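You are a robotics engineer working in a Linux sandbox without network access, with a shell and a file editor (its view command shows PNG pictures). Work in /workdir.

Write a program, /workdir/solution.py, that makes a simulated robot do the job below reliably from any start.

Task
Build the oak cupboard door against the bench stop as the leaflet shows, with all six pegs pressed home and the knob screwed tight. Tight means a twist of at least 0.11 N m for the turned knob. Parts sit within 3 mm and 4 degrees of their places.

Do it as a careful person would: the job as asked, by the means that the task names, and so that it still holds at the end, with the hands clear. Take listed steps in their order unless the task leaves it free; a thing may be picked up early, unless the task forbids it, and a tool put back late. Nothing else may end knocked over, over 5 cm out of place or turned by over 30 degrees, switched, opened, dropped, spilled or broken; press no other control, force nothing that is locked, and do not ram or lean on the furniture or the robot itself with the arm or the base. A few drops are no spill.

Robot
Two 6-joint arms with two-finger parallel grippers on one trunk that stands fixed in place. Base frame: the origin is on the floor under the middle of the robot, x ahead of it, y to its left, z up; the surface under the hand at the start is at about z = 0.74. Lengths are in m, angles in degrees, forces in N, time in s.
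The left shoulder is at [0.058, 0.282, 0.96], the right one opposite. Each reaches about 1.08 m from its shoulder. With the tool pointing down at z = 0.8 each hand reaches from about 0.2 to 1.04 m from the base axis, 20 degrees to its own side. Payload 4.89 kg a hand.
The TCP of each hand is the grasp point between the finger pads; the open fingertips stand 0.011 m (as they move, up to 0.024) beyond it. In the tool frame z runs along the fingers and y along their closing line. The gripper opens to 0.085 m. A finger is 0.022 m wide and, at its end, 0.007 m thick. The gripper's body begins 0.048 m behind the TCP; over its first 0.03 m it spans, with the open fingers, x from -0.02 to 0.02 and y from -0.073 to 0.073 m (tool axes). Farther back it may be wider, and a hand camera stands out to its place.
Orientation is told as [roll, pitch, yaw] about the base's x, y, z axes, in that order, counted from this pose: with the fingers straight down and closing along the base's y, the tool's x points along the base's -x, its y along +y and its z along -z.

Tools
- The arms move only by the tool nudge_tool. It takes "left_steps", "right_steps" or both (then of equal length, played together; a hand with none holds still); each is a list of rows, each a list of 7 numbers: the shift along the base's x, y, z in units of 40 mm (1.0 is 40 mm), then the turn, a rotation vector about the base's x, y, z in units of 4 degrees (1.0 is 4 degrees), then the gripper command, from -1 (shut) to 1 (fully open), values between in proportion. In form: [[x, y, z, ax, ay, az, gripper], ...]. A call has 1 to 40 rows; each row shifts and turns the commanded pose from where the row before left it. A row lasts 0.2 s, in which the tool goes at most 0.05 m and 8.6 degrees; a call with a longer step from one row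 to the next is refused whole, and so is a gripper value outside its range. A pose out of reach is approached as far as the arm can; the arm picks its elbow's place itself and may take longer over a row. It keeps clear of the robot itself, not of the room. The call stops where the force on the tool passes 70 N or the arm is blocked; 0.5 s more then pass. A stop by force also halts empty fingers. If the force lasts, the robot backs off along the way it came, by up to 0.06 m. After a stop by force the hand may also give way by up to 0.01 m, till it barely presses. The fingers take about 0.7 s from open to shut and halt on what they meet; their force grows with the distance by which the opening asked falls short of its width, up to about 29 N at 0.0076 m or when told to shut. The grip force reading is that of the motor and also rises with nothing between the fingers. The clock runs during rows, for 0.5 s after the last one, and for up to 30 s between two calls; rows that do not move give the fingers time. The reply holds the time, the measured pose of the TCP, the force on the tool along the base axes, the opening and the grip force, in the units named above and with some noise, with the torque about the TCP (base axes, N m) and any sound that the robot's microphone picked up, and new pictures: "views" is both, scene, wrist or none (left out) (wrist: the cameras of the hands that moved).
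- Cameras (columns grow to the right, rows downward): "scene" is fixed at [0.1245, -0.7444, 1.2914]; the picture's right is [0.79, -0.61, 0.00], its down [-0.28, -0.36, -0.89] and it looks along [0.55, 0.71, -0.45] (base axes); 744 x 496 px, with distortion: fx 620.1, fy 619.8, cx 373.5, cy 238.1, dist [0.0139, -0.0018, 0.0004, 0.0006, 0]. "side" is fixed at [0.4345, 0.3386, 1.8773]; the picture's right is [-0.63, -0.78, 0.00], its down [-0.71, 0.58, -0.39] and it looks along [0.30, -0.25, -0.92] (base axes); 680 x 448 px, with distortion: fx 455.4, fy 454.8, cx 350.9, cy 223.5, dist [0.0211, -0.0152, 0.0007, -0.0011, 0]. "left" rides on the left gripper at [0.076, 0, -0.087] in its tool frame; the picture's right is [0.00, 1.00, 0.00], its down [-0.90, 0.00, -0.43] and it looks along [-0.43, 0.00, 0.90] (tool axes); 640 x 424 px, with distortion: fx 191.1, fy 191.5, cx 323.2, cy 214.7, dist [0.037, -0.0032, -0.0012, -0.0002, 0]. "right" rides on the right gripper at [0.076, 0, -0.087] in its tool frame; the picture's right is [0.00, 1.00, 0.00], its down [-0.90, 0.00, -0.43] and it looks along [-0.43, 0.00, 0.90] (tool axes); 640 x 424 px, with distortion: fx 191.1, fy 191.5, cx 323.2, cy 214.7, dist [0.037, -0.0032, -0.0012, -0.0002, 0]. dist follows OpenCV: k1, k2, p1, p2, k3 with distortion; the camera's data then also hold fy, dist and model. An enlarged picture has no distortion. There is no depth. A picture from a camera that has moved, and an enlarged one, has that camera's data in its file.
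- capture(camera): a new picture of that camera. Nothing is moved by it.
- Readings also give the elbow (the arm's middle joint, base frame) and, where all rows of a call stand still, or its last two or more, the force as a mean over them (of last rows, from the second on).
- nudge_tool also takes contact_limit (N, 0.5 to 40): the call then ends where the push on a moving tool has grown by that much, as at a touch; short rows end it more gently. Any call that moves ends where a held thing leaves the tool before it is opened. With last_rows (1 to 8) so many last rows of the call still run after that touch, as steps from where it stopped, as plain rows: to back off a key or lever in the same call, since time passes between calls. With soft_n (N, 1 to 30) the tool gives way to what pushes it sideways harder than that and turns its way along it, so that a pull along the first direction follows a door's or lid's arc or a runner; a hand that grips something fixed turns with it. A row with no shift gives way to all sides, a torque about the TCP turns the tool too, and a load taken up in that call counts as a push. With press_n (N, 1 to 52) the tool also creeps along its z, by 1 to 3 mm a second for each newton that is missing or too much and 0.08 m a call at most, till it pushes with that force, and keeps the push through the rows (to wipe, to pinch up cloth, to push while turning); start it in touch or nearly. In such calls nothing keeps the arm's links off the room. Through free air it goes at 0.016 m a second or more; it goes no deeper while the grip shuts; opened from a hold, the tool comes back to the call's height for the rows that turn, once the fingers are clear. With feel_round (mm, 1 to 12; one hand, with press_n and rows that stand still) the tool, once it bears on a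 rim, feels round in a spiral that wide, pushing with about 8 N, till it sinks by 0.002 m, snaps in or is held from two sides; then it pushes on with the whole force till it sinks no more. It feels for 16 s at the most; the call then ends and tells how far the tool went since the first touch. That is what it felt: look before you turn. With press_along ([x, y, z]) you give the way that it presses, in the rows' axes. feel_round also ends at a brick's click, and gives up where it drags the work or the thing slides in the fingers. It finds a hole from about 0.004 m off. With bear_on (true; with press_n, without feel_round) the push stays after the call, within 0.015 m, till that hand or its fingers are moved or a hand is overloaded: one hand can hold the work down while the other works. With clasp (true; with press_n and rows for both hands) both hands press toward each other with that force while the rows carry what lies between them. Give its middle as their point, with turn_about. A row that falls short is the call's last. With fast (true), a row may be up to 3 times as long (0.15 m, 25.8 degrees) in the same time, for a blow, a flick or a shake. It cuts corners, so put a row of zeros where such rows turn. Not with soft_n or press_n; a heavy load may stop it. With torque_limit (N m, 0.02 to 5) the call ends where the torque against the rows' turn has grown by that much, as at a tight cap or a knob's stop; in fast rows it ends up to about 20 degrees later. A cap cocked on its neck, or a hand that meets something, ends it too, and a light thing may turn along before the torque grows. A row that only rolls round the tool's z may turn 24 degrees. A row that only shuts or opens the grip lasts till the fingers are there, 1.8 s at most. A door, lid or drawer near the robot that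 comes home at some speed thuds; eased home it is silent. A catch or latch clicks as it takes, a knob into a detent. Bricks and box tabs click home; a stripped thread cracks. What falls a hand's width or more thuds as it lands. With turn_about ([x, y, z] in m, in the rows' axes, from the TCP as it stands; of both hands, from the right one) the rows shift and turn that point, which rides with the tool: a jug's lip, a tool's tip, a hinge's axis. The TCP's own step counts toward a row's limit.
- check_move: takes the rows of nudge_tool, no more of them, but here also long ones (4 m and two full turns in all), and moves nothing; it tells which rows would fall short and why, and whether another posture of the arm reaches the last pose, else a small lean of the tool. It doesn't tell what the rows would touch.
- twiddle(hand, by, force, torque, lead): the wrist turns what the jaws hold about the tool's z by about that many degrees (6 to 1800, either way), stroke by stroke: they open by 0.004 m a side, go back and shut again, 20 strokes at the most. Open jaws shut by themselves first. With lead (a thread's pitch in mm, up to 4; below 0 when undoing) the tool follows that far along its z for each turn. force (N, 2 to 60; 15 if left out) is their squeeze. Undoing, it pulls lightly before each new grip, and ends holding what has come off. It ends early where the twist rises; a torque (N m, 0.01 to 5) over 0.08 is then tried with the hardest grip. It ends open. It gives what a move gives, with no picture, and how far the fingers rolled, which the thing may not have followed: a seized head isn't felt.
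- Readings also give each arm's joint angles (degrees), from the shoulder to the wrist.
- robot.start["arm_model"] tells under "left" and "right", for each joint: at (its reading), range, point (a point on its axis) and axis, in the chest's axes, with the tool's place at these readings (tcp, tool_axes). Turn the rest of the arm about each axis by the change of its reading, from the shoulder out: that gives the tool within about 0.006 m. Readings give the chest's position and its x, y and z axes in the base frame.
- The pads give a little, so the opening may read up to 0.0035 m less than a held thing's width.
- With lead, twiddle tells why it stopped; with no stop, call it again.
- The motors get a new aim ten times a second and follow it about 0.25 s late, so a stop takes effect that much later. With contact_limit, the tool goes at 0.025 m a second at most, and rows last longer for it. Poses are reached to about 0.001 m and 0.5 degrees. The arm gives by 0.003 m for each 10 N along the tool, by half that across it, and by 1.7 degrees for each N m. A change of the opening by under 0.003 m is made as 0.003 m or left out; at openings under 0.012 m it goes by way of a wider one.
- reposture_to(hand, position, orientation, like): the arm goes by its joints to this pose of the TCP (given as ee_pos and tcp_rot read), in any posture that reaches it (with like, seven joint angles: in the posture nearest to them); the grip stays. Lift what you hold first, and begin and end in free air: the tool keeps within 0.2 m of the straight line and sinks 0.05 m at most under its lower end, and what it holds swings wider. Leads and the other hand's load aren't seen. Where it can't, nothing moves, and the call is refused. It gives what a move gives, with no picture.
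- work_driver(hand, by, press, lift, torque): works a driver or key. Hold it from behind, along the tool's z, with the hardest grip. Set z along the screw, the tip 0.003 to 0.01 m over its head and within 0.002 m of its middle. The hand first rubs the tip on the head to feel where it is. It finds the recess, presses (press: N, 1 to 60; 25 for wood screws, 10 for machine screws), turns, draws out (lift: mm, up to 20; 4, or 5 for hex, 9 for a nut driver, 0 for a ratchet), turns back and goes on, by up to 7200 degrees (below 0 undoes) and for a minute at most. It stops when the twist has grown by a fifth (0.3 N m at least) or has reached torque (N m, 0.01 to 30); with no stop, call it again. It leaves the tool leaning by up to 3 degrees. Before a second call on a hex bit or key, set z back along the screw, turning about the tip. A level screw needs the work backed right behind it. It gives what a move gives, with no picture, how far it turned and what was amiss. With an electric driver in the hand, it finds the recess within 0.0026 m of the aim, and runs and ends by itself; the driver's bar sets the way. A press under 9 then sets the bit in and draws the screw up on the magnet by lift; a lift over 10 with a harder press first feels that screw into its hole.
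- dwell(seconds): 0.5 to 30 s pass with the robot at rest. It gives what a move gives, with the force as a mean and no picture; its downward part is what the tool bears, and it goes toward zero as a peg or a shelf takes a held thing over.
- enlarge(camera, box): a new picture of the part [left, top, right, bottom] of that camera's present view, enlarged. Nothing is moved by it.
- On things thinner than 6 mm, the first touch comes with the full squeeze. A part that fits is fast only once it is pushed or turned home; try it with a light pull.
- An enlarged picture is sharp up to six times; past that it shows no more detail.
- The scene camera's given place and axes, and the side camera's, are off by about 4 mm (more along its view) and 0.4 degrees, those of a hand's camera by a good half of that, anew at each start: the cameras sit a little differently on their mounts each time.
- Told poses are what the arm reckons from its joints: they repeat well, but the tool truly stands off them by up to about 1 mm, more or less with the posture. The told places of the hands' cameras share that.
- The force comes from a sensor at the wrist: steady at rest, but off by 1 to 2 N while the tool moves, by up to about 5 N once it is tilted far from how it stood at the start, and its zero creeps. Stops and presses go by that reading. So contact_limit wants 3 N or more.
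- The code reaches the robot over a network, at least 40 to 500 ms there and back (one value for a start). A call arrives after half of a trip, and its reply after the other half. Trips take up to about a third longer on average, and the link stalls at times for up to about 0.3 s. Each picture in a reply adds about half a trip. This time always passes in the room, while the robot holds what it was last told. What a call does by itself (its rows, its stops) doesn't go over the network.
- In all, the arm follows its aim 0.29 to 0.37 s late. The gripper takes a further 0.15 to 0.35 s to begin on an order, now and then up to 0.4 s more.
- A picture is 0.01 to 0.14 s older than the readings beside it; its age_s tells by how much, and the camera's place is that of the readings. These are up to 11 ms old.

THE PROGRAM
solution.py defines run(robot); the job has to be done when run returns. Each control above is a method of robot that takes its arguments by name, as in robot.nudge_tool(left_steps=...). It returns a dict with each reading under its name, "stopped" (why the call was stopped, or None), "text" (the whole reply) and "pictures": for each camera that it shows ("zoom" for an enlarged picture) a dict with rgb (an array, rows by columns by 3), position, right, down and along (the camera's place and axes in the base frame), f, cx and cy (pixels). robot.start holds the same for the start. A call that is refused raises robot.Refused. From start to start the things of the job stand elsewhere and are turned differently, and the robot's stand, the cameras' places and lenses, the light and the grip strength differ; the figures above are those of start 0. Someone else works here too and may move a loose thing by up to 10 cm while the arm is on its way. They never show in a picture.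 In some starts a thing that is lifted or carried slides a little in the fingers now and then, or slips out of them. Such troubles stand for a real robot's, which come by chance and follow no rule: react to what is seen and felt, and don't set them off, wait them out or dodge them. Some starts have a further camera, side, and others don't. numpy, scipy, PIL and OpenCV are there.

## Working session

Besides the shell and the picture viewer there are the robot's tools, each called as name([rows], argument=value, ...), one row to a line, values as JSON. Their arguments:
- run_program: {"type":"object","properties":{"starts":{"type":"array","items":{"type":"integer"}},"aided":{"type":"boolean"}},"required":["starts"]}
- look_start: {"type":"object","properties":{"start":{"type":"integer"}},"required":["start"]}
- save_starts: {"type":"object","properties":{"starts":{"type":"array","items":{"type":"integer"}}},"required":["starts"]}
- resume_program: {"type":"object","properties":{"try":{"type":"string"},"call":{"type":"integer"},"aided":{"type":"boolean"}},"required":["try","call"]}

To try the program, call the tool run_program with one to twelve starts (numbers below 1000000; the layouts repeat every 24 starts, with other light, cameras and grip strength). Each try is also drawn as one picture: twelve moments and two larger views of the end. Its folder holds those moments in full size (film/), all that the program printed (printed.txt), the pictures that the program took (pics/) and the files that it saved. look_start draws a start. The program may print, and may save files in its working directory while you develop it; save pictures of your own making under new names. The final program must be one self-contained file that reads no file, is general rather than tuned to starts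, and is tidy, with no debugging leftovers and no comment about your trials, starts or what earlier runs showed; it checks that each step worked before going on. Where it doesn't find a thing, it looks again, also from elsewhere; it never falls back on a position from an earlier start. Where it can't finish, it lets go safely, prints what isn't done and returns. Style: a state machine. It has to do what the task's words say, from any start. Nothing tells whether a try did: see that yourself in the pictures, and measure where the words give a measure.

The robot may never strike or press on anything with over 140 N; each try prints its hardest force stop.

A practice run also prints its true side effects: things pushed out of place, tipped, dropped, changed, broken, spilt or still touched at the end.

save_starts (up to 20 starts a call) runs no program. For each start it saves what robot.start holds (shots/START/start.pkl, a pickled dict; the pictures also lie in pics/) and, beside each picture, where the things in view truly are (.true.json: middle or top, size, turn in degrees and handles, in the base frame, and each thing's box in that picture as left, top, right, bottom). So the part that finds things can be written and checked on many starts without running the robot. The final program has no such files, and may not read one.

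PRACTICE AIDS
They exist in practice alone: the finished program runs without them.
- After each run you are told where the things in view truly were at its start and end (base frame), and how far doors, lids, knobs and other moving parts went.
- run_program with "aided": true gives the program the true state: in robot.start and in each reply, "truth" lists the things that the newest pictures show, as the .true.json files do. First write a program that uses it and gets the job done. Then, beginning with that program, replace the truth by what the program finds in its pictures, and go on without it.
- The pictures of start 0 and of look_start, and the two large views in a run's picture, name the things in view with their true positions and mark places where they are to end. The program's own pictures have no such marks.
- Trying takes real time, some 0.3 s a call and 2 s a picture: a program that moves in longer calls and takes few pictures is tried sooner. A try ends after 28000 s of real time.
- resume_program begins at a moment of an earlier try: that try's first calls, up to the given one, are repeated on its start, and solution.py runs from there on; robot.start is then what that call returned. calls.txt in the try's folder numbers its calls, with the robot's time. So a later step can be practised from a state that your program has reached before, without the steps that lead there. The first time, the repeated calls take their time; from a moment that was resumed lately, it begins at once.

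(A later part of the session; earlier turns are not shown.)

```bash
        others = sorted((other for other in self.scene.loose() if other is not part), key=part.distance)
        for other in others[:3]:
            if not carry and part.distance(other) < 0.04:
                carry = self.planner.lay_aside(other, self.planner.grips(other))
        if not carry:
            raise Trouble(f"no hand gets at the {part.kind}")
        self.hands.lay(carry)

    def in_the_way(self, part, y, half_width):
        """The loose parts in a lane of the door, and those that lie askew anywhere."""
        lane = Block(self.scene.door, (-DOOR_DEEP, y - half_width, 0), (WIDTH, y + half_width, 0.1))
        return [other for other in self.scene.loose()
                if other is not part and (other.askew or lane.distance(other.points).min() < 0)]

    def best_carry(self, parts, goals, suits=None):
        """The best carry of one of the parts to one of the goals. If there is none, a part is
        moved to where it is handier, and the step has to ask again."""
        if not parts:
            raise Trouble("a part for this step was not found")

        def plan(part):
            return self.planner.carry(self.planner.grips(part), goals(part), suits)

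        carry = min(filter(None, map(plan, parts)), key=lambda c: c.cost, default=None)
        if not carry:
            part = max(parts, key=lambda p: bool(self.planner.grips(p)))
            self.lay_aside(part, lambda: plan(part))
        return carry

    def line_up(self, seats, start, half_width):
        """Works towards having one of the parts in a clear lane before one of its seats
        (x, y, yaw in the door's frame). Gives that part and seat once it is so."""
        scene = self.scene
        if not seats:
            raise Trouble("a part for this step was not found")

        def lined_up(part, seat):
            x, y, yaw = scene.in_door(part.pose)
            return (not part.askew and start - 0.015 < x < seat[0] + 0.005
                    and abs(y - seat[1]) < 0.012 and abs(wrap(yaw - seat[2])) < 8)

        options = [(part, seat, self.in_the_way(part, seat[1], half_width)) for part, seat in seats]
        part, seat, blockers = min(options, key=lambda o: (not lined_up(*o[:2]), len(o[2])))
        if blockers:
            self.lay_aside(max(blockers, key=lambda p: (p.points[:, 2].max() * p.askew, bool(self.planner.grips(p)))))
        elif lined_up(part, seat):
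            return part, seat
        else:
            free = [(part, seat) for part, seat, blockers in options if not blockers]
            carry = self.best_carry(list(dict(free)),
                                    lambda p: [scene.on_door(start, *seat[1:]) for part, seat in free if part is p])
            if carry:
                self.hands.lay(carry)
        return None, None

    # -------------------------------------------------------------- the leaflet's steps
    def rails(self):
        scene = self.scene
        taken = [round(scene.in_door(rail.pose)[1] / PITCH) * PITCH for rail in scene.fitted("rail")]
        if len(taken) == len(LANES):
            return State.HINGE_PEGS
        for rail, side in itertools.product(scene.loose("rail"), (1, -1)):
            if side not in rail.grooves:
                seen = None if rail.askew else self.hands.sees_groove(rail, side)
                if seen is None:
                    self.lay_aside(rail)
                    rail.grooves = {}
                else:
                    rail.grooves[side] = seen
                return State.RAILS
        # A groove has to face each neighbouring lane, and no other way.
        seats = [(rail, (-RAIL_BODY / 2, y, yaw)) for rail in scene.loose("rail")
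                 for y in LANES if y not in taken for yaw, left in ((0, 1), (180, -1))
                 if (rail.grooves[left], rail.grooves[-left]) == (y <= 0, y >= 0)]
        if len({rail for rail, _ in seats}) < len(scene.loose("rail")) or (
                not scene.missing()["rail"] and len({seat[1] for _, seat in seats}) + len(taken) < len(LANES)):
            for rail in scene.loose("rail"):
                rail.grooves = {}
            raise Trouble("the grooves that were seen do not add up")
        rail, seat = self.line_up(seats, -0.11, 0.05)
        if rail:
            self.hands.slide(rail, seat, -RAIL_LEN / 2, seat[0])
            self.hands.inspect(rail, seat)
        return State.RAILS

    def peg(self, stile):
        """One action on the stile's pegs; tells whether all three are home."""
        scene, depth = self.scene, 0.013
        holes = [apply(stile.pose, (k * PITCH, HOLE_IN - WIDTH / 2, THICK)) for k in (0, 1, -1)]

        def stands_in(peg, hole):
            return length((peg.centre - hole)[:2]) < 0.005 and peg.pose[2, 0] < -0.9

        holes = [hole for hole in holes if not any(stands_in(peg, hole) for peg in scene.fitted("peg"))]
        for peg, hole in itertools.product(scene.loose("peg"), holes):
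            if stands_in(peg, hole):
                self.hands.press_peg(peg, hole)
                return False
        if holes:
            goals = [upright(holes[0] + (SHAPES["peg"].foot - depth) * UP, spin) for spin in range(0, 360, 20)]
            carry = self.best_carry(scene.loose("peg"), lambda peg: goals)
            if carry:
                self.hands.stand_peg(carry, depth)
        return not holes

    def hinge_pegs(self):
        return State.BOARDS if self.peg(self.scene.hinge) else State.HINGE_PEGS

    def boards(self):
        scene = self.scene
        rails = sorted(scene.tenon_places())
        counts = [sum(scene.in_door(board.pose)[1] * side > 0 for board in scene.fitted("board")) for side in (-1, 1)]
        row = min(counts)
        if row == 3:
            return State.CLOSING_STILE
        seats = [(board, (-WIDTH * (row + 0.5), (rails[bay] + rails[bay + 1]) / 2, yaw))
                 for board in scene.loose("board") for bay in (0, 1) if counts[bay] == row for yaw in (90, -90)]
        board, seat = self.line_up(seats, -0.175, 0.055)
        entry = -RAIL_BODY - WIDTH / 2
        if board and scene.in_door(board.pose)[0] < entry + 0.005:
            self.hands.slide(board, seat, entry, min(seat[0] - 0.024, -0.07))
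        elif board:
            self.hands.push(board, seat, 0.03)
            self.hands.inspect(board, (seat[0], math.copysign(PITCH / 2, seat[1]), seat[2]))
        return State.BOARDS

    def closing_stile(self):
        scene = self.scene
        if len(scene.fitted("stile")) == 2:
            return State.CLOSING_PEGS
        errors = np.array([wrap(y, PITCH) for y in scene.tenon_places()])
        entry = WIDTH / -2 - (RAIL_LEN + RAIL_BODY) / 2
        stile, seat = self.line_up([(stile, (STILE_SEAT[0], (errors.min() + errors.max()) / 2, 90))
                                    for stile in scene.loose("stile")], -0.18, 0.155)
        if stile and scene.in_door(stile.pose)[0] > entry + 0.005:
            self.hands.push(stile, STILE_SEAT, FULL_GAP)
            self.hands.inspect(stile, STILE_SEAT)
        elif stile and np.ptp(errors) > 0.0016 and self.pinches < 3 + 2 * self.in_a_row:
            worst, self.pinches = np.argmax(np.abs(errors - np.median(errors))), self.pinches + 1
            y = scene.tenon_places()[worst] - errors[worst] + np.median(errors)
            self.hands.straighten(scene.fitted("rail")[worst], y)
            scene.refit([self.hands.view_door(-0.1, 0)])
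        elif stile:
            self.hands.slide(stile, seat, entry, entry + 0.009)
        return State.CLOSING_STILE

    @property
    def front_stile(self):
        return next(stile for stile in self.scene.fitted("stile") if stile is not self.scene.hinge)

    def closing_pegs(self):
        return State.KNOB if self.peg(self.front_stile) else State.CLOSING_PEGS

    def knob(self):
        seat = apply(self.front_stile.pose, (STUD_AT, 0, THICK + SHAPES["knob"].foot))
        for knob in self.scene.fitted("knob"):
            if not self.hands.tighten(knob):
                return State.KNOB
            if knob.centre[2] - seat[2] > 0.0025:
                raise Trouble("the knob binds before it is down")
            return State.SQUARE_UP

        def suits(grip, aim):
            return abs(aim.tilt) + abs(aim.lean) < 2 and grip.hand.slack(Aim(aim.point, aim.yaw - FIRST_TURN)) > 0

        goals = [upright(seat, spin) for spin in range(0, 360, 20)]
        carry = self.best_carry(self.scene.loose("knob"), lambda knob: goals, suits)
        if carry:
            self.hands.start_knob(carry)
        return State.KNOB

    def square_up(self):
        """Pushes the finished door against the stop, looks it over and takes the hands away."""
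        scene, stile = self.scene, self.front_stile
        self.hands.push(stile, STILE_SEAT, 0.05)
        self.hands.inspect(stile, STILE_SEAT)
        x, y, yaw = scene.in_door(scene.stop)
        if x > 0.0015 or abs(y) > 0.0025 or abs(yaw) > 1:
            raise Trouble("the door does not lie against the stop")
        self.hands.let_go()
        return State.DONE


def run(robot):
    Job(robot).run()
EOF
python3 - <<'EOF'
s=open('a_base.py').read()
s=s.replace("SHEET_LEAN, SHEET_HIGH = 30, 0.31\n","THREAD_LEAD = 0.001\nFIRST_TURN = 140            # how far the knob is turned before the fingers first open\nSHEET_LEAN, SHEET_HIGH = 30, 0.31\n")
open('a_base.py','w').write(s)
s=open('d_scene.py').read()
s=s.replace('''    @property
    def askew(self):''','''    def distance(self, other):
        return min(block.distance(other.points).min() for block in self.blocks)

    @property
    def askew(self):''')
s=s.replace('''    @property
    def stop_blocks(self):''','''    def tenon_places(self):
        """The y of each fitted rail's free tenon, in the door's frame."""
        tips = [apply(inverse(self.door) @ rail.pose, [(-0.075, 0, 0), (0.075, 0, 0)]) for rail in self.fitted("rail")]
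        return [min(pair.tolist())[1] for pair in tips]

    def refit(self, views):
        """Measures the hinge stile, which takes the whole door along, and the rails, which can swing."""
        fit = Fit(views, self.hinge.shape, self.hinge.pose, 0.004)
        if fit.share() > 0.35:
            change = fit.pose @ inverse(self.hinge.pose)
            for part in self.parts:
                if part.fitted:
                    part.pose = change @ part.pose
        for rail in self.fitted("rail") if len(self.fitted("stile")) == 1 else ():
            fit = Fit(views, rail.shape, rail.pose, 0.003, (0.001, 0.002, 0, 0, 0, 2))
            if fit.share() > 0.35:
                rail.pose = fit.pose

    @property
    def stop_blocks(self):''')
s=s.replace('''        self.find_parts("oak", earlier)
''','''        scene.refit(self.views_of(apply(scene.door, (-0.04, 0, THICK))))
        self.find_parts("oak", earlier)
''')
open('d_scene.py','w').write(s)
s=open('e_plan.py').read()
s=s.replace('''    def free_places(self, part):
        """Poses in which the part may be laid aside with room all round it, the handiest first."""''','''    def free_places(self, part, attitudes):
        """Poses in which the part may be laid aside with room all round it, the handiest first."""''')
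s=s.replace('''        for yaw in yaw_of(door) + np.arange(0, 360, 45):
            axes = upright((0, 0, 0), yaw)[:3, :3] if part.kind == "knob" else turn((0, 0, yaw))
            if part.shape in ON_EDGE.values():
                axes = axes @ turn((40, 0, 0))
            points''','''        for axes in attitudes:
            points''')
a=s.index('        home, shape, first, asked'); b=s.index('    def route(')
s=s[:a]+'''        home, tipped, first = part.pose, part.shape in ON_EDGE.values(), None
        attitude = turn((0, 90 * (part.kind == "knob" and home[2, 0] < 0.5), 0)) @ turn((40 * tipped, 0, 0))
        poses = self.free_places(part, [turn((0, 0, yaw)) @ attitude for yaw in range(0, 360, 45)]) if grips else []
        for start in range(0, min(len(poses), 1600), 32):
            carry = self.carry(grips[:24], poses[start:start + 32])
            if carry:
                first, part.pose = first or carry, carry.goal
                good = tipped or useful()
                part.pose = home
                if good:
                    return carry
        return first

'''+s[b:]
open('e_plan.py','w').write(s)
s=open('c_arm.py').read()
s=s.replace('''    def look(self, points):''','''    def withdraw(self):
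        """A last resort: sets down what is held, opens the fingers and lifts them clear."""
        for action in (lambda: self.opening == 0 and self.gap > 0.006 and self.feel(self.aim.raised(-0.1)),
                       lambda: self.set_gap(min(self.gap + 0.012, FULL_GAP)),
                       lambda: self.feel(self.aim.moved((-0.01, 0, 0.06)), limit=15)):
            with contextlib.suppress(Trouble, self.robot.Refused):
                action()

    def look(self, points):''')
open('c_arm.py','w').write(s)
s=open('a_base.py').read()
s=s.replace("import collections\n","import collections\nimport contextlib\n")
open('a_base.py','w').write(s)
EOF
cat > devlog.py <<'EOF'

# ---- dev only
import pickle as _pk, time as _tm, traceback as _tb, os as _os
class _Logged:
    def __init__(s, robot):
        s._r = robot; s.start = robot.start; s.Refused = robot.Refused; s.n = 0; s.f = open('trace.txt', 'w'); s.t0 = _tm.time()
    def __getattr__(s, name):
        fn = getattr(s._r, name)
        def call(**kw):
            t = _tm.time(); r = fn(**kw); s.n += 1
            o = {k: v for k, v in kw.items() if not k.endswith('_steps') and k != 'views'}
            line = f'#{s.n} {name} {o}'
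            for h in ('left', 'right'):
                if h + '_steps' in kw or kw.get('hand') == h:
                    if h + '_steps' in kw:
                        a = np.array(kw[h + '_steps']); line += f' {h[0].upper()} n{len(a)} d{np.round(a[:, :3].sum(0) * 40, 1).tolist()} g{a[-1, 6]:.2f}'
                    line += f" -> {r[h + '_ee_pos']} {r[h + '_tcp_rot']} F{r[h + '_wrist_force']} T{r[h + '_ft_torque']} gap {r[h + '_finger_gap']}"
            if 'time' in r: line += f" t={r['time']}"
            if r.get('stopped'): line += f" STOP {r['stopped']}"
            extra = [l for l in r['text'].split('\n') if not l.startswith(('time', 'left_', 'right_', 'chest', 'left joints', 'right joints', 'stopped in row')) and 'times; it has' not in l]
            if extra: line += ' || ' + ' / '.join(extra)
            s.f.write(line + f' ({_tm.time() - t:.1f}s)\n'); s.f.flush()
            return r
        return call
_run = run
_print = print
_L = [None]
def log(*a):
    _L[0].f.write('>> ' + ' '.join(str(x) for x in a) + '\n'); _L[0].f.flush()
def _show(p):
    return f'({p[0,3]*1000:.1f} {p[1,3]*1000:.1f} {(p[2,3]-BENCH)*1000:.1f} y{yaw_of(p):.1f} p{-math.degrees(math.asin(np.clip(p[2,0],-1,1))):.0f} r{math.degrees(math.asin(np.clip(p[2,1],-1,1))):.0f})'
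def _hooks(job_box):
    global print
    def print(*a):
        _print(*a); log('!!', *a)
    enlarge = Hand.enlarge
    def enl(h, part):
        v = enlarge(h, part); v.n = _L[0].n
        _pk.dump(dict(png=cv2.imencode('.jpg', v.rgb, [cv2.IMWRITE_JPEG_QUALITY, 98, cv2.IMWRITE_JPEG_SAMPLING_FACTOR, cv2.IMWRITE_JPEG_SAMPLING_FACTOR_444])[1], f=v.f, centre=v.centre, told=v.told, told_tool=v.told_tool, gap=v.gap, hand=h.name), open(f'v{v.n:04d}.pkl', 'wb'))
        return v
    Hand.enlarge = enl
    init = Fit.__init__; fits = []; quiet = [False]
    def fit(s, views, shape, pose, *a, **k):
        init(s, views, shape, pose, *a, **k)
        if not quiet[0]:
            kind = next((n for n, sh in SHAPES.items() if sh is shape), 'edge')
            fits.append((tuple(v.n for v in views), kind, pose, s.pose))
            log('fit', kind, 'v', views[0].n, _show(s.pose), 'd', np.round((s.pose - pose)[:3, 3] * 1000, 1).tolist(), ' '.join(f'{n[0]}{s.share(n):.2f}' for n in np.unique(s.names)))
    Fit.__init__ = fit
    find_all = Survey.find_all; weigh = Survey.weigh; accept = Survey.accept; sc = []
    def wg(s, part, *a, **k):
        quiet[0] = True
        r = weigh(s, part, *a, **k); quiet[0] = False; part.score = r; return r
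    Survey.weigh = wg
    def fa(s, lost):
        job_box[0].dump(f's{s.views[0].n:04d}'); t = _tm.time(); find_all(s, lost)
        log('found', f'{_tm.time()-t:.1f}s', ' '.join(f'{p.kind}{_show(p.pose)}{getattr(p,"score",0):.2f}' for p in s.scene.parts if not p.fitted), 'missing', dict(s.scene.missing()))
    Survey.find_all = fa
    def dump(job, name):
        sc = job.scene; shp = lambda p: None if p.shape is SHAPES[p.kind] else 'edge'
        _pk.dump(dict(parts=[(p.kind, p.pose, p.fitted, p.grooves, shp(p)) for p in sc.parts], stop=sc.stop, bench=sc.bench, sheet=sc.sheet, sheet_wide=sc.sheet_wide, lost_at=job.lost_at, step=job.step.name,
                      views=[v.n for v in job.pictures.views] if job.pictures else [], fits=fits,
                      hands={h.name: (h.mount, h.offset, h.bench_tint, h.bench_light, h.opening) for h in job.planner.hands}), open(name + '.pkl', 'wb'))
    Job.dump = dump
    for st in State:
        name = st.name.lower()
        if hasattr(Job, name):
            def wrapped(job, fn=getattr(Job, name), name=name):
                job_box[0] = job
                log('STATE', name, f'real {_tm.time() - _L[0].t0:.0f}')
                if job.scene.stop is not None: job.dump(f'j{_L[0].n:04d}')
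                if name == globals().get('STOP_AT') or (name == 'rails' and globals().get('STOP_AT') == 'grooves' and all(len(r.grooves) == 2 for r in job.scene.loose('rail'))): return State.DONE
                return fn(job)
            setattr(Job, name, wrapped)
    for name in ('reach', 'lay', 'stand_peg', 'start_knob'):
        def wr(s, x, *a, fn=getattr(Hands, name), name=name):
            g = x if name == 'reach' else x.grip
            log(name, g.part.kind, g.hand.name, _show(g.part.pose), 'aim', np.round(g.aim.angles).tolist(), f'gap {g.gap:.3f} cost {x.cost:.2f}', '' if name == 'reach' else f'to {_show(x.goal)} {np.round(x.aim.angles).tolist()}')
            return fn(s, x, *a)
        setattr(Hands, name, wr)
    sg = Eyes.sees_groove
    def sgr(s, rail, side):
        r = sg(s, rail, side); log('groove', _show(rail.pose), side, r); return r
    Eyes.sees_groove = sgr
def run(robot):
    _L[0] = _Logged(robot); box = [None]; _hooks(box)
    try:
        _run(_L[0])
    except Exception:
        log(_tb.format_exc()); raise
    finally:
        log(f'END real {_tm.time() - _L[0].t0:.0f}')
        if box[0]: box[0].dump('end')
EOF
cat > mk.sh <<'EOF'
#!/bin/bash
# usage: mk.sh [final | extra-python-line]
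cd /workdir/dev
cat a_base.py b_view.py c_arm.py d_scene.py e_plan.py f_skills.py g_job.py > /tmp/sol.py
if [ "$1" != final ]; then cat devlog.py >> /tmp/sol.py; echo "$1" >> /tmp/sol.py; fi
python3 -m py_compile /tmp/sol.py && cp /tmp/sol.py ../solution.py && wc -l ../solution.py
EOF
chmod +x mk.sh; ./mk.sh "STOP_AT='rails'"; python3 -m pyflakes ../solution.py 2>&1 | head
```

```text
2015 ../solution.py
python3.13: No module named pyflakes
```

run_program(starts=[1,2])

```text
start 1: the program crashed; ended at 18 s after 19 calls; force stops 0; side effects: none; picture: runs/023_start1/film.png
truly, at the start (base frame, m): closing stile middle [0.695, -0.008, 0.755], turned -163.0 degrees; end rail middle [0.753, 0.114, 0.75], turned -88.0 degrees; middle rail middle [0.673, 0.242, 0.75], turned -92.0 degrees; end rail middle [0.648, 0.363, 0.75], turned 69.0 degrees; tongued board middle [0.629, -0.145, 0.75], turned 105.0 degrees; tongued board middle [0.616, -0.392, 0.75], turned 31.0 degrees; tongued board middle [0.722, -0.241, 0.75], turned -94.0 degrees; tongued board middle [0.723, -0.407, 0.75], turned 95.0 degrees; tongued board middle [0.805, -0.278, 0.75], turned 104.0 degrees; tongued board middle [0.885, -0.427, 0.75], turned 130.0 degrees; joint peg middle [0.828, 0.394, 0.747], turned 91.0 degrees; joint peg middle [0.829, 0.29, 0.762], turned -90.0 degrees; joint peg middle [0.838, 0.174, 0.747], turned 171.0 degrees; joint peg middle [0.964, 0.387, 0.747], turned -51.0 degrees; joint peg middle [0.993, 0.309, 0.747], turned -55.0 degrees; joint peg middle [0.871, 0.245, 0.762], turned -90.0 degrees
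truly, at the end (base frame, m): closing stile middle [0.695, -0.008, 0.755], turned -163.0 degrees; end rail middle [0.753, 0.114, 0.75], turned -88.0 degrees; middle rail middle [0.673, 0.242, 0.75], turned -92.0 degrees; end rail middle [0.648, 0.363, 0.75], turned 69.0 degrees; tongued board middle [0.629, -0.145, 0.75], turned 105.0 degrees; tongued board middle [0.616, -0.392, 0.75], turned 31.0 degrees; tongued board middle [0.722, -0.241, 0.75], turned -94.0 degrees; tongued board middle [0.723, -0.407, 0.75], turned 95.0 degrees; tongued board middle [0.805, -0.278, 0.75], turned 104.0 degrees; tongued board middle [0.885, -0.427, 0.75], turned 130.0 degrees; joint peg middle [0.828, 0.394, 0.747], turned 91.0 degrees; joint peg middle [0.829, 0.29, 0.762], turned -90.0 degrees; joint peg middle [0.838, 0.174, 0.747], turned 171.0 degrees; joint peg middle [0.964, 0.387, 0.747], turned -51.0 degrees; joint peg middle [0.993, 0.309, 0.747], turned -55.0 degrees; joint peg middle [0.871, 0.245, 0.762], turned -90.0 degrees
Traceback (most recent call last):
  File "solution.py", line 2009, in run
    _run(_L[0])
    ~~~~^^^^^^^
  File "solution.py", line 1921, in run
    Job(robot).run()
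    ~~~~~~~~~~~~~~^^
  File "solution.py", line 1671, in run
    state = getattr(self, state.name.lower())()
  File "solution.py", line 1994, in wrapped
    return fn(job)
  File "solution.py", line 1714, in calibrate
    self.hands.calibrate(first, scene.loose("stile")[0])
    ~~~~~~~~~~~~~~~~~~~~^^^^^^^^^^^^^^^^^^^^^^^^^^^^^^^^
  File "solution.py", line 1328, in calibrate
    self.go(hand, aim)
    ~~~~~~~^^^^^^^^^^^
  File "solution.py", line 1271, in go
    hand.travel(self.planner.route(hand, aim, gap), gap)
                ~~~~~~~~~~~~~~~~~~^^^^^^^^^^^^^^^^
  File "solution.py", line 1251, in route
    return path + [goal] * (down.point[2] > goal.point[2] + 1e-6)
                  ~~~~~~~^~~~~~~~~~~~~~~~~~~~~~~~~~~~~~~~~~~~~~~~
TypeError: can't multiply sequence by non-int of type 'numpy.bool'

start 2: the program crashed; ended at 27 s after 19 calls; force stops 0; side effects: none; picture: runs/023_start2/film.png
truly, at the start (base frame, m): closing stile middle [0.454, 0.017, 0.755], turned -95.0 degrees; end rail middle [0.543, 0.304, 0.75], turned -96.0 degrees; middle rail middle [0.595, 0.093, 0.75], turned -79.0 degrees; end rail middle [0.487, 0.462, 0.75], turned 28.0 degrees; tongued board middle [0.442, -0.246, 0.75], turned -87.0 degrees; tongued board middle [0.478, -0.384, 0.75], turned -111.0 degrees; tongued board middle [0.607, -0.111, 0.75], turned -89.0 degrees; tongued board middle [0.582, -0.397, 0.75], turned -131.0 degrees; tongued board middle [0.66, -0.254, 0.75], turned -5.0 degrees; tongued board middle [0.751, -0.417, 0.75], turned -66.0 degrees; joint peg middle [0.629, 0.242, 0.747], turned -4.0 degrees; joint peg middle [0.679, 0.29, 0.762], turned -90.0 degrees; joint peg middle [0.783, 0.164, 0.747], turned 115.0 degrees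; joint peg middle [0.839, 0.323, 0.747], turned 53.0 degrees; joint peg middle [0.956, 0.234, 0.747], turned -33.0 degrees; joint peg middle [0.639, 0.16, 0.747], turned -170.0 degrees
truly, at the end (base frame, m): closing stile middle [0.454, 0.017, 0.755], turned -95.0 degrees; end rail middle [0.543, 0.304, 0.75], turned -96.0 degrees; middle rail middle [0.595, 0.093, 0.75], turned -79.0 degrees; end rail middle [0.487, 0.462, 0.75], turned 28.0 degrees; tongued board middle [0.442, -0.246, 0.75], turned -87.0 degrees; tongued board middle [0.478, -0.384, 0.75], turned -111.0 degrees; tongued board middle [0.607, -0.111, 0.75], turned -89.0 degrees; tongued board middle [0.582, -0.397, 0.75], turned -131.0 degrees; tongued board middle [0.66, -0.254, 0.75], turned -5.0 degrees; tongued board middle [0.751, -0.417, 0.75], turned -66.0 degrees; joint peg middle [0.629, 0.242, 0.747], turned -4.0 degrees; joint peg middle [0.679, 0.29, 0.762], turned -90.0 degrees; joint peg middle [0.783, 0.164, 0.747], turned 115.0 degrees; joint peg middle [0.839, 0.323, 0.747], turned 53.0 degrees; joint peg middle [0.956, 0.234, 0.747], turned -33.0 degrees; joint peg middle [0.639, 0.16, 0.747], turned -170.0 degrees
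Traceback (most recent call last):
  File "solution.py", line 2009, in run
    _run(_L[0])
    ~~~~^^^^^^^
  File "solution.py", line 1921, in run
    Job(robot).run()
    ~~~~~~~~~~~~~~^^
  File "solution.py", line 1671, in run
    state = getattr(self, state.name.lower())()
  File "solution.py", line 1994, in wrapped
    return fn(job)
  File "solution.py", line 1714, in calibrate
    self.hands.calibrate(first, scene.loose("stile")[0])
    ~~~~~~~~~~~~~~~~~~~~^^^^^^^^^^^^^^^^^^^^^^^^^^^^^^^^
  File "solution.py", line 1328, in calibrate
    self.go(hand, aim)
    ~~~~~~~^^^^^^^^^^^
  File "solution.py", line 1271, in go
    hand.travel(self.planner.route(hand, aim, gap), gap)
                ~~~~~~~~~~~~~~~~~~^^^^^^^^^^^^^^^^
  File "solution.py", line 1251, in route
    return path + [goal] * (down.point[2] > goal.point[2] + 1e-6)
                  ~~~~~~~^~~~~~~~~~~~~~~~~~~~~~~~~~~~~~~~~~~~~~~~
TypeError: can't multiply sequence by non-int of type 'numpy.bool'
```

```bash
cd /workdir/dev; ls -la; cat mk.sh; wc -l *.py
```

```text
total 252
drwxr-xr-x 3 agent agent  4096 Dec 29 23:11 .
drwxr-xr-x 7 agent agent  4096 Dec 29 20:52 ..
-rw-r--r-- 1 agent agent  4296 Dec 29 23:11 a_base.py
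-rw-r--r-- 1 agent agent 15893 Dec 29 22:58 b_view.py
-rw-r--r-- 1 agent agent  9949 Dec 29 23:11 c_arm.py
-rw-r--r-- 1 agent agent 16974 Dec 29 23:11 d_scene.py
-rw-r--r-- 1 agent agent  5458 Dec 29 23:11 devlog.py
-rw-r--r-- 1 agent agent  1211 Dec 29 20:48 e1.py
-rw-r--r-- 1 agent agent   229 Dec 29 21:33 e10.py
-rw-r--r-- 1 agent agent   547 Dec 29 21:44 e11.py
-rw-r--r-- 1 agent agent  3228 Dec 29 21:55 e12.py
-rw-r--r-- 1 agent agent  3315 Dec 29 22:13 e13.py
-rw-r--r-- 1 agent agent   943 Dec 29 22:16 e14.py
-rw-r--r-- 1 agent agent   937 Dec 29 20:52 e2.py
-rw-r--r-- 1 agent agent  1538 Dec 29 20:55 e3.py
-rw-r--r-- 1 agent agent   878 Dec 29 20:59 e4.py
-rw-r--r-- 1 agent agent  1148 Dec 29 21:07 e5.py
-rw-r--r-- 1 agent agent  1069 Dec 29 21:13 e6.py
-rw-r--r-- 1 agent agent  2040 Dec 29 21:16 e7.py
-rw-r--r-- 1 agent agent   296 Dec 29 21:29 e8.py
-rw-r--r-- 1 agent agent  1305 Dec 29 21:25 e9.py
-rw-r--r-- 1 agent agent 13779 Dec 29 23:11 e_plan.py
-rw-r--r-- 1 agent agent  6101 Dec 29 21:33 ecommon.py
-rw-r--r-- 1 agent agent 19071 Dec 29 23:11 f_skills.py
-rw-r--r-- 1 agent agent 13765 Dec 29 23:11 g_job.py
-rw-r--r-- 1 agent agent  1259 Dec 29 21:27 kv.py
-rw-r--r-- 1 agent agent  2844 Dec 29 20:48 lib0.py
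-rw-r--r-- 1 agent agent  2428 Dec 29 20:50 meas.py
-rwxr-xr-x 1 agent agent   337 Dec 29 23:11 mk.sh
-rw-r--r-- 1 agent agent   441 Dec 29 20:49 mont.py
-rw-r--r-- 1 agent agent   590 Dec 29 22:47 off.py
drwxr-xr-x 2 agent agent  4096 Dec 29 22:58 old
-rw-r--r-- 1 agent agent  1004 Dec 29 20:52 t1.py
-rw-r--r-- 1 agent agent  1125 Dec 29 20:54 t2.py
-rw-r--r-- 1 agent agent  1299 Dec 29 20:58 t3.py
-rw-r--r-- 1 agent agent   910 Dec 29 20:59 t4.py
-rw-r--r-- 1 agent agent   654 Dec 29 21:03 t5.py
-rw-r--r-- 1 agent agent   648 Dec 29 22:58 t6.py
-rw-r--r-- 1 agent agent  1523 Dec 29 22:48 t7.py
-rw-r--r-- 1 agent agent   641 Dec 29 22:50 t8.py
-rwxr-xr-x 1 agent agent   523 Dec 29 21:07 tr.sh
#!/bin/bash
# usage: mk.sh [final | extra-python-line]
cd /workdir/dev
cat a_base.py b_view.py c_arm.py d_scene.py e_plan.py f_skills.py g_job.py > /tmp/sol.py
if [ "$1" != final ]; then cat devlog.py >> /tmp/sol.py; echo "$1" >> /tmp/sol.py; fi
python3 -m py_compile /tmp/sol.py && cp /tmp/sol.py ../solution.py && wc -l ../solution.py
   134 a_base.py
   325 b_view.py
   222 c_arm.py
   338 d_scene.py
    93 devlog.py
    26 e1.py
     6 e10.py
    12 e11.py
    47 e12.py
    47 e13.py
    16 e14.py
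    18 e2.py
    28 e3.py
    20 e4.py
    23 e5.py
    17 e6.py
    36 e7.py
     7 e8.py
    21 e9.py
   233 e_plan.py
    88 ecommon.py
   371 f_skills.py
   298 g_job.py
    18 kv.py
    48 lib0.py
    37 meas.py
    10 mont.py
    12 off.py
    26 t1.py
    22 t2.py
    20 t3.py
    16 t4.py
    11 t5.py
    14 t6.py
    23 t7.py
    11 t8.py
  2694 total
```

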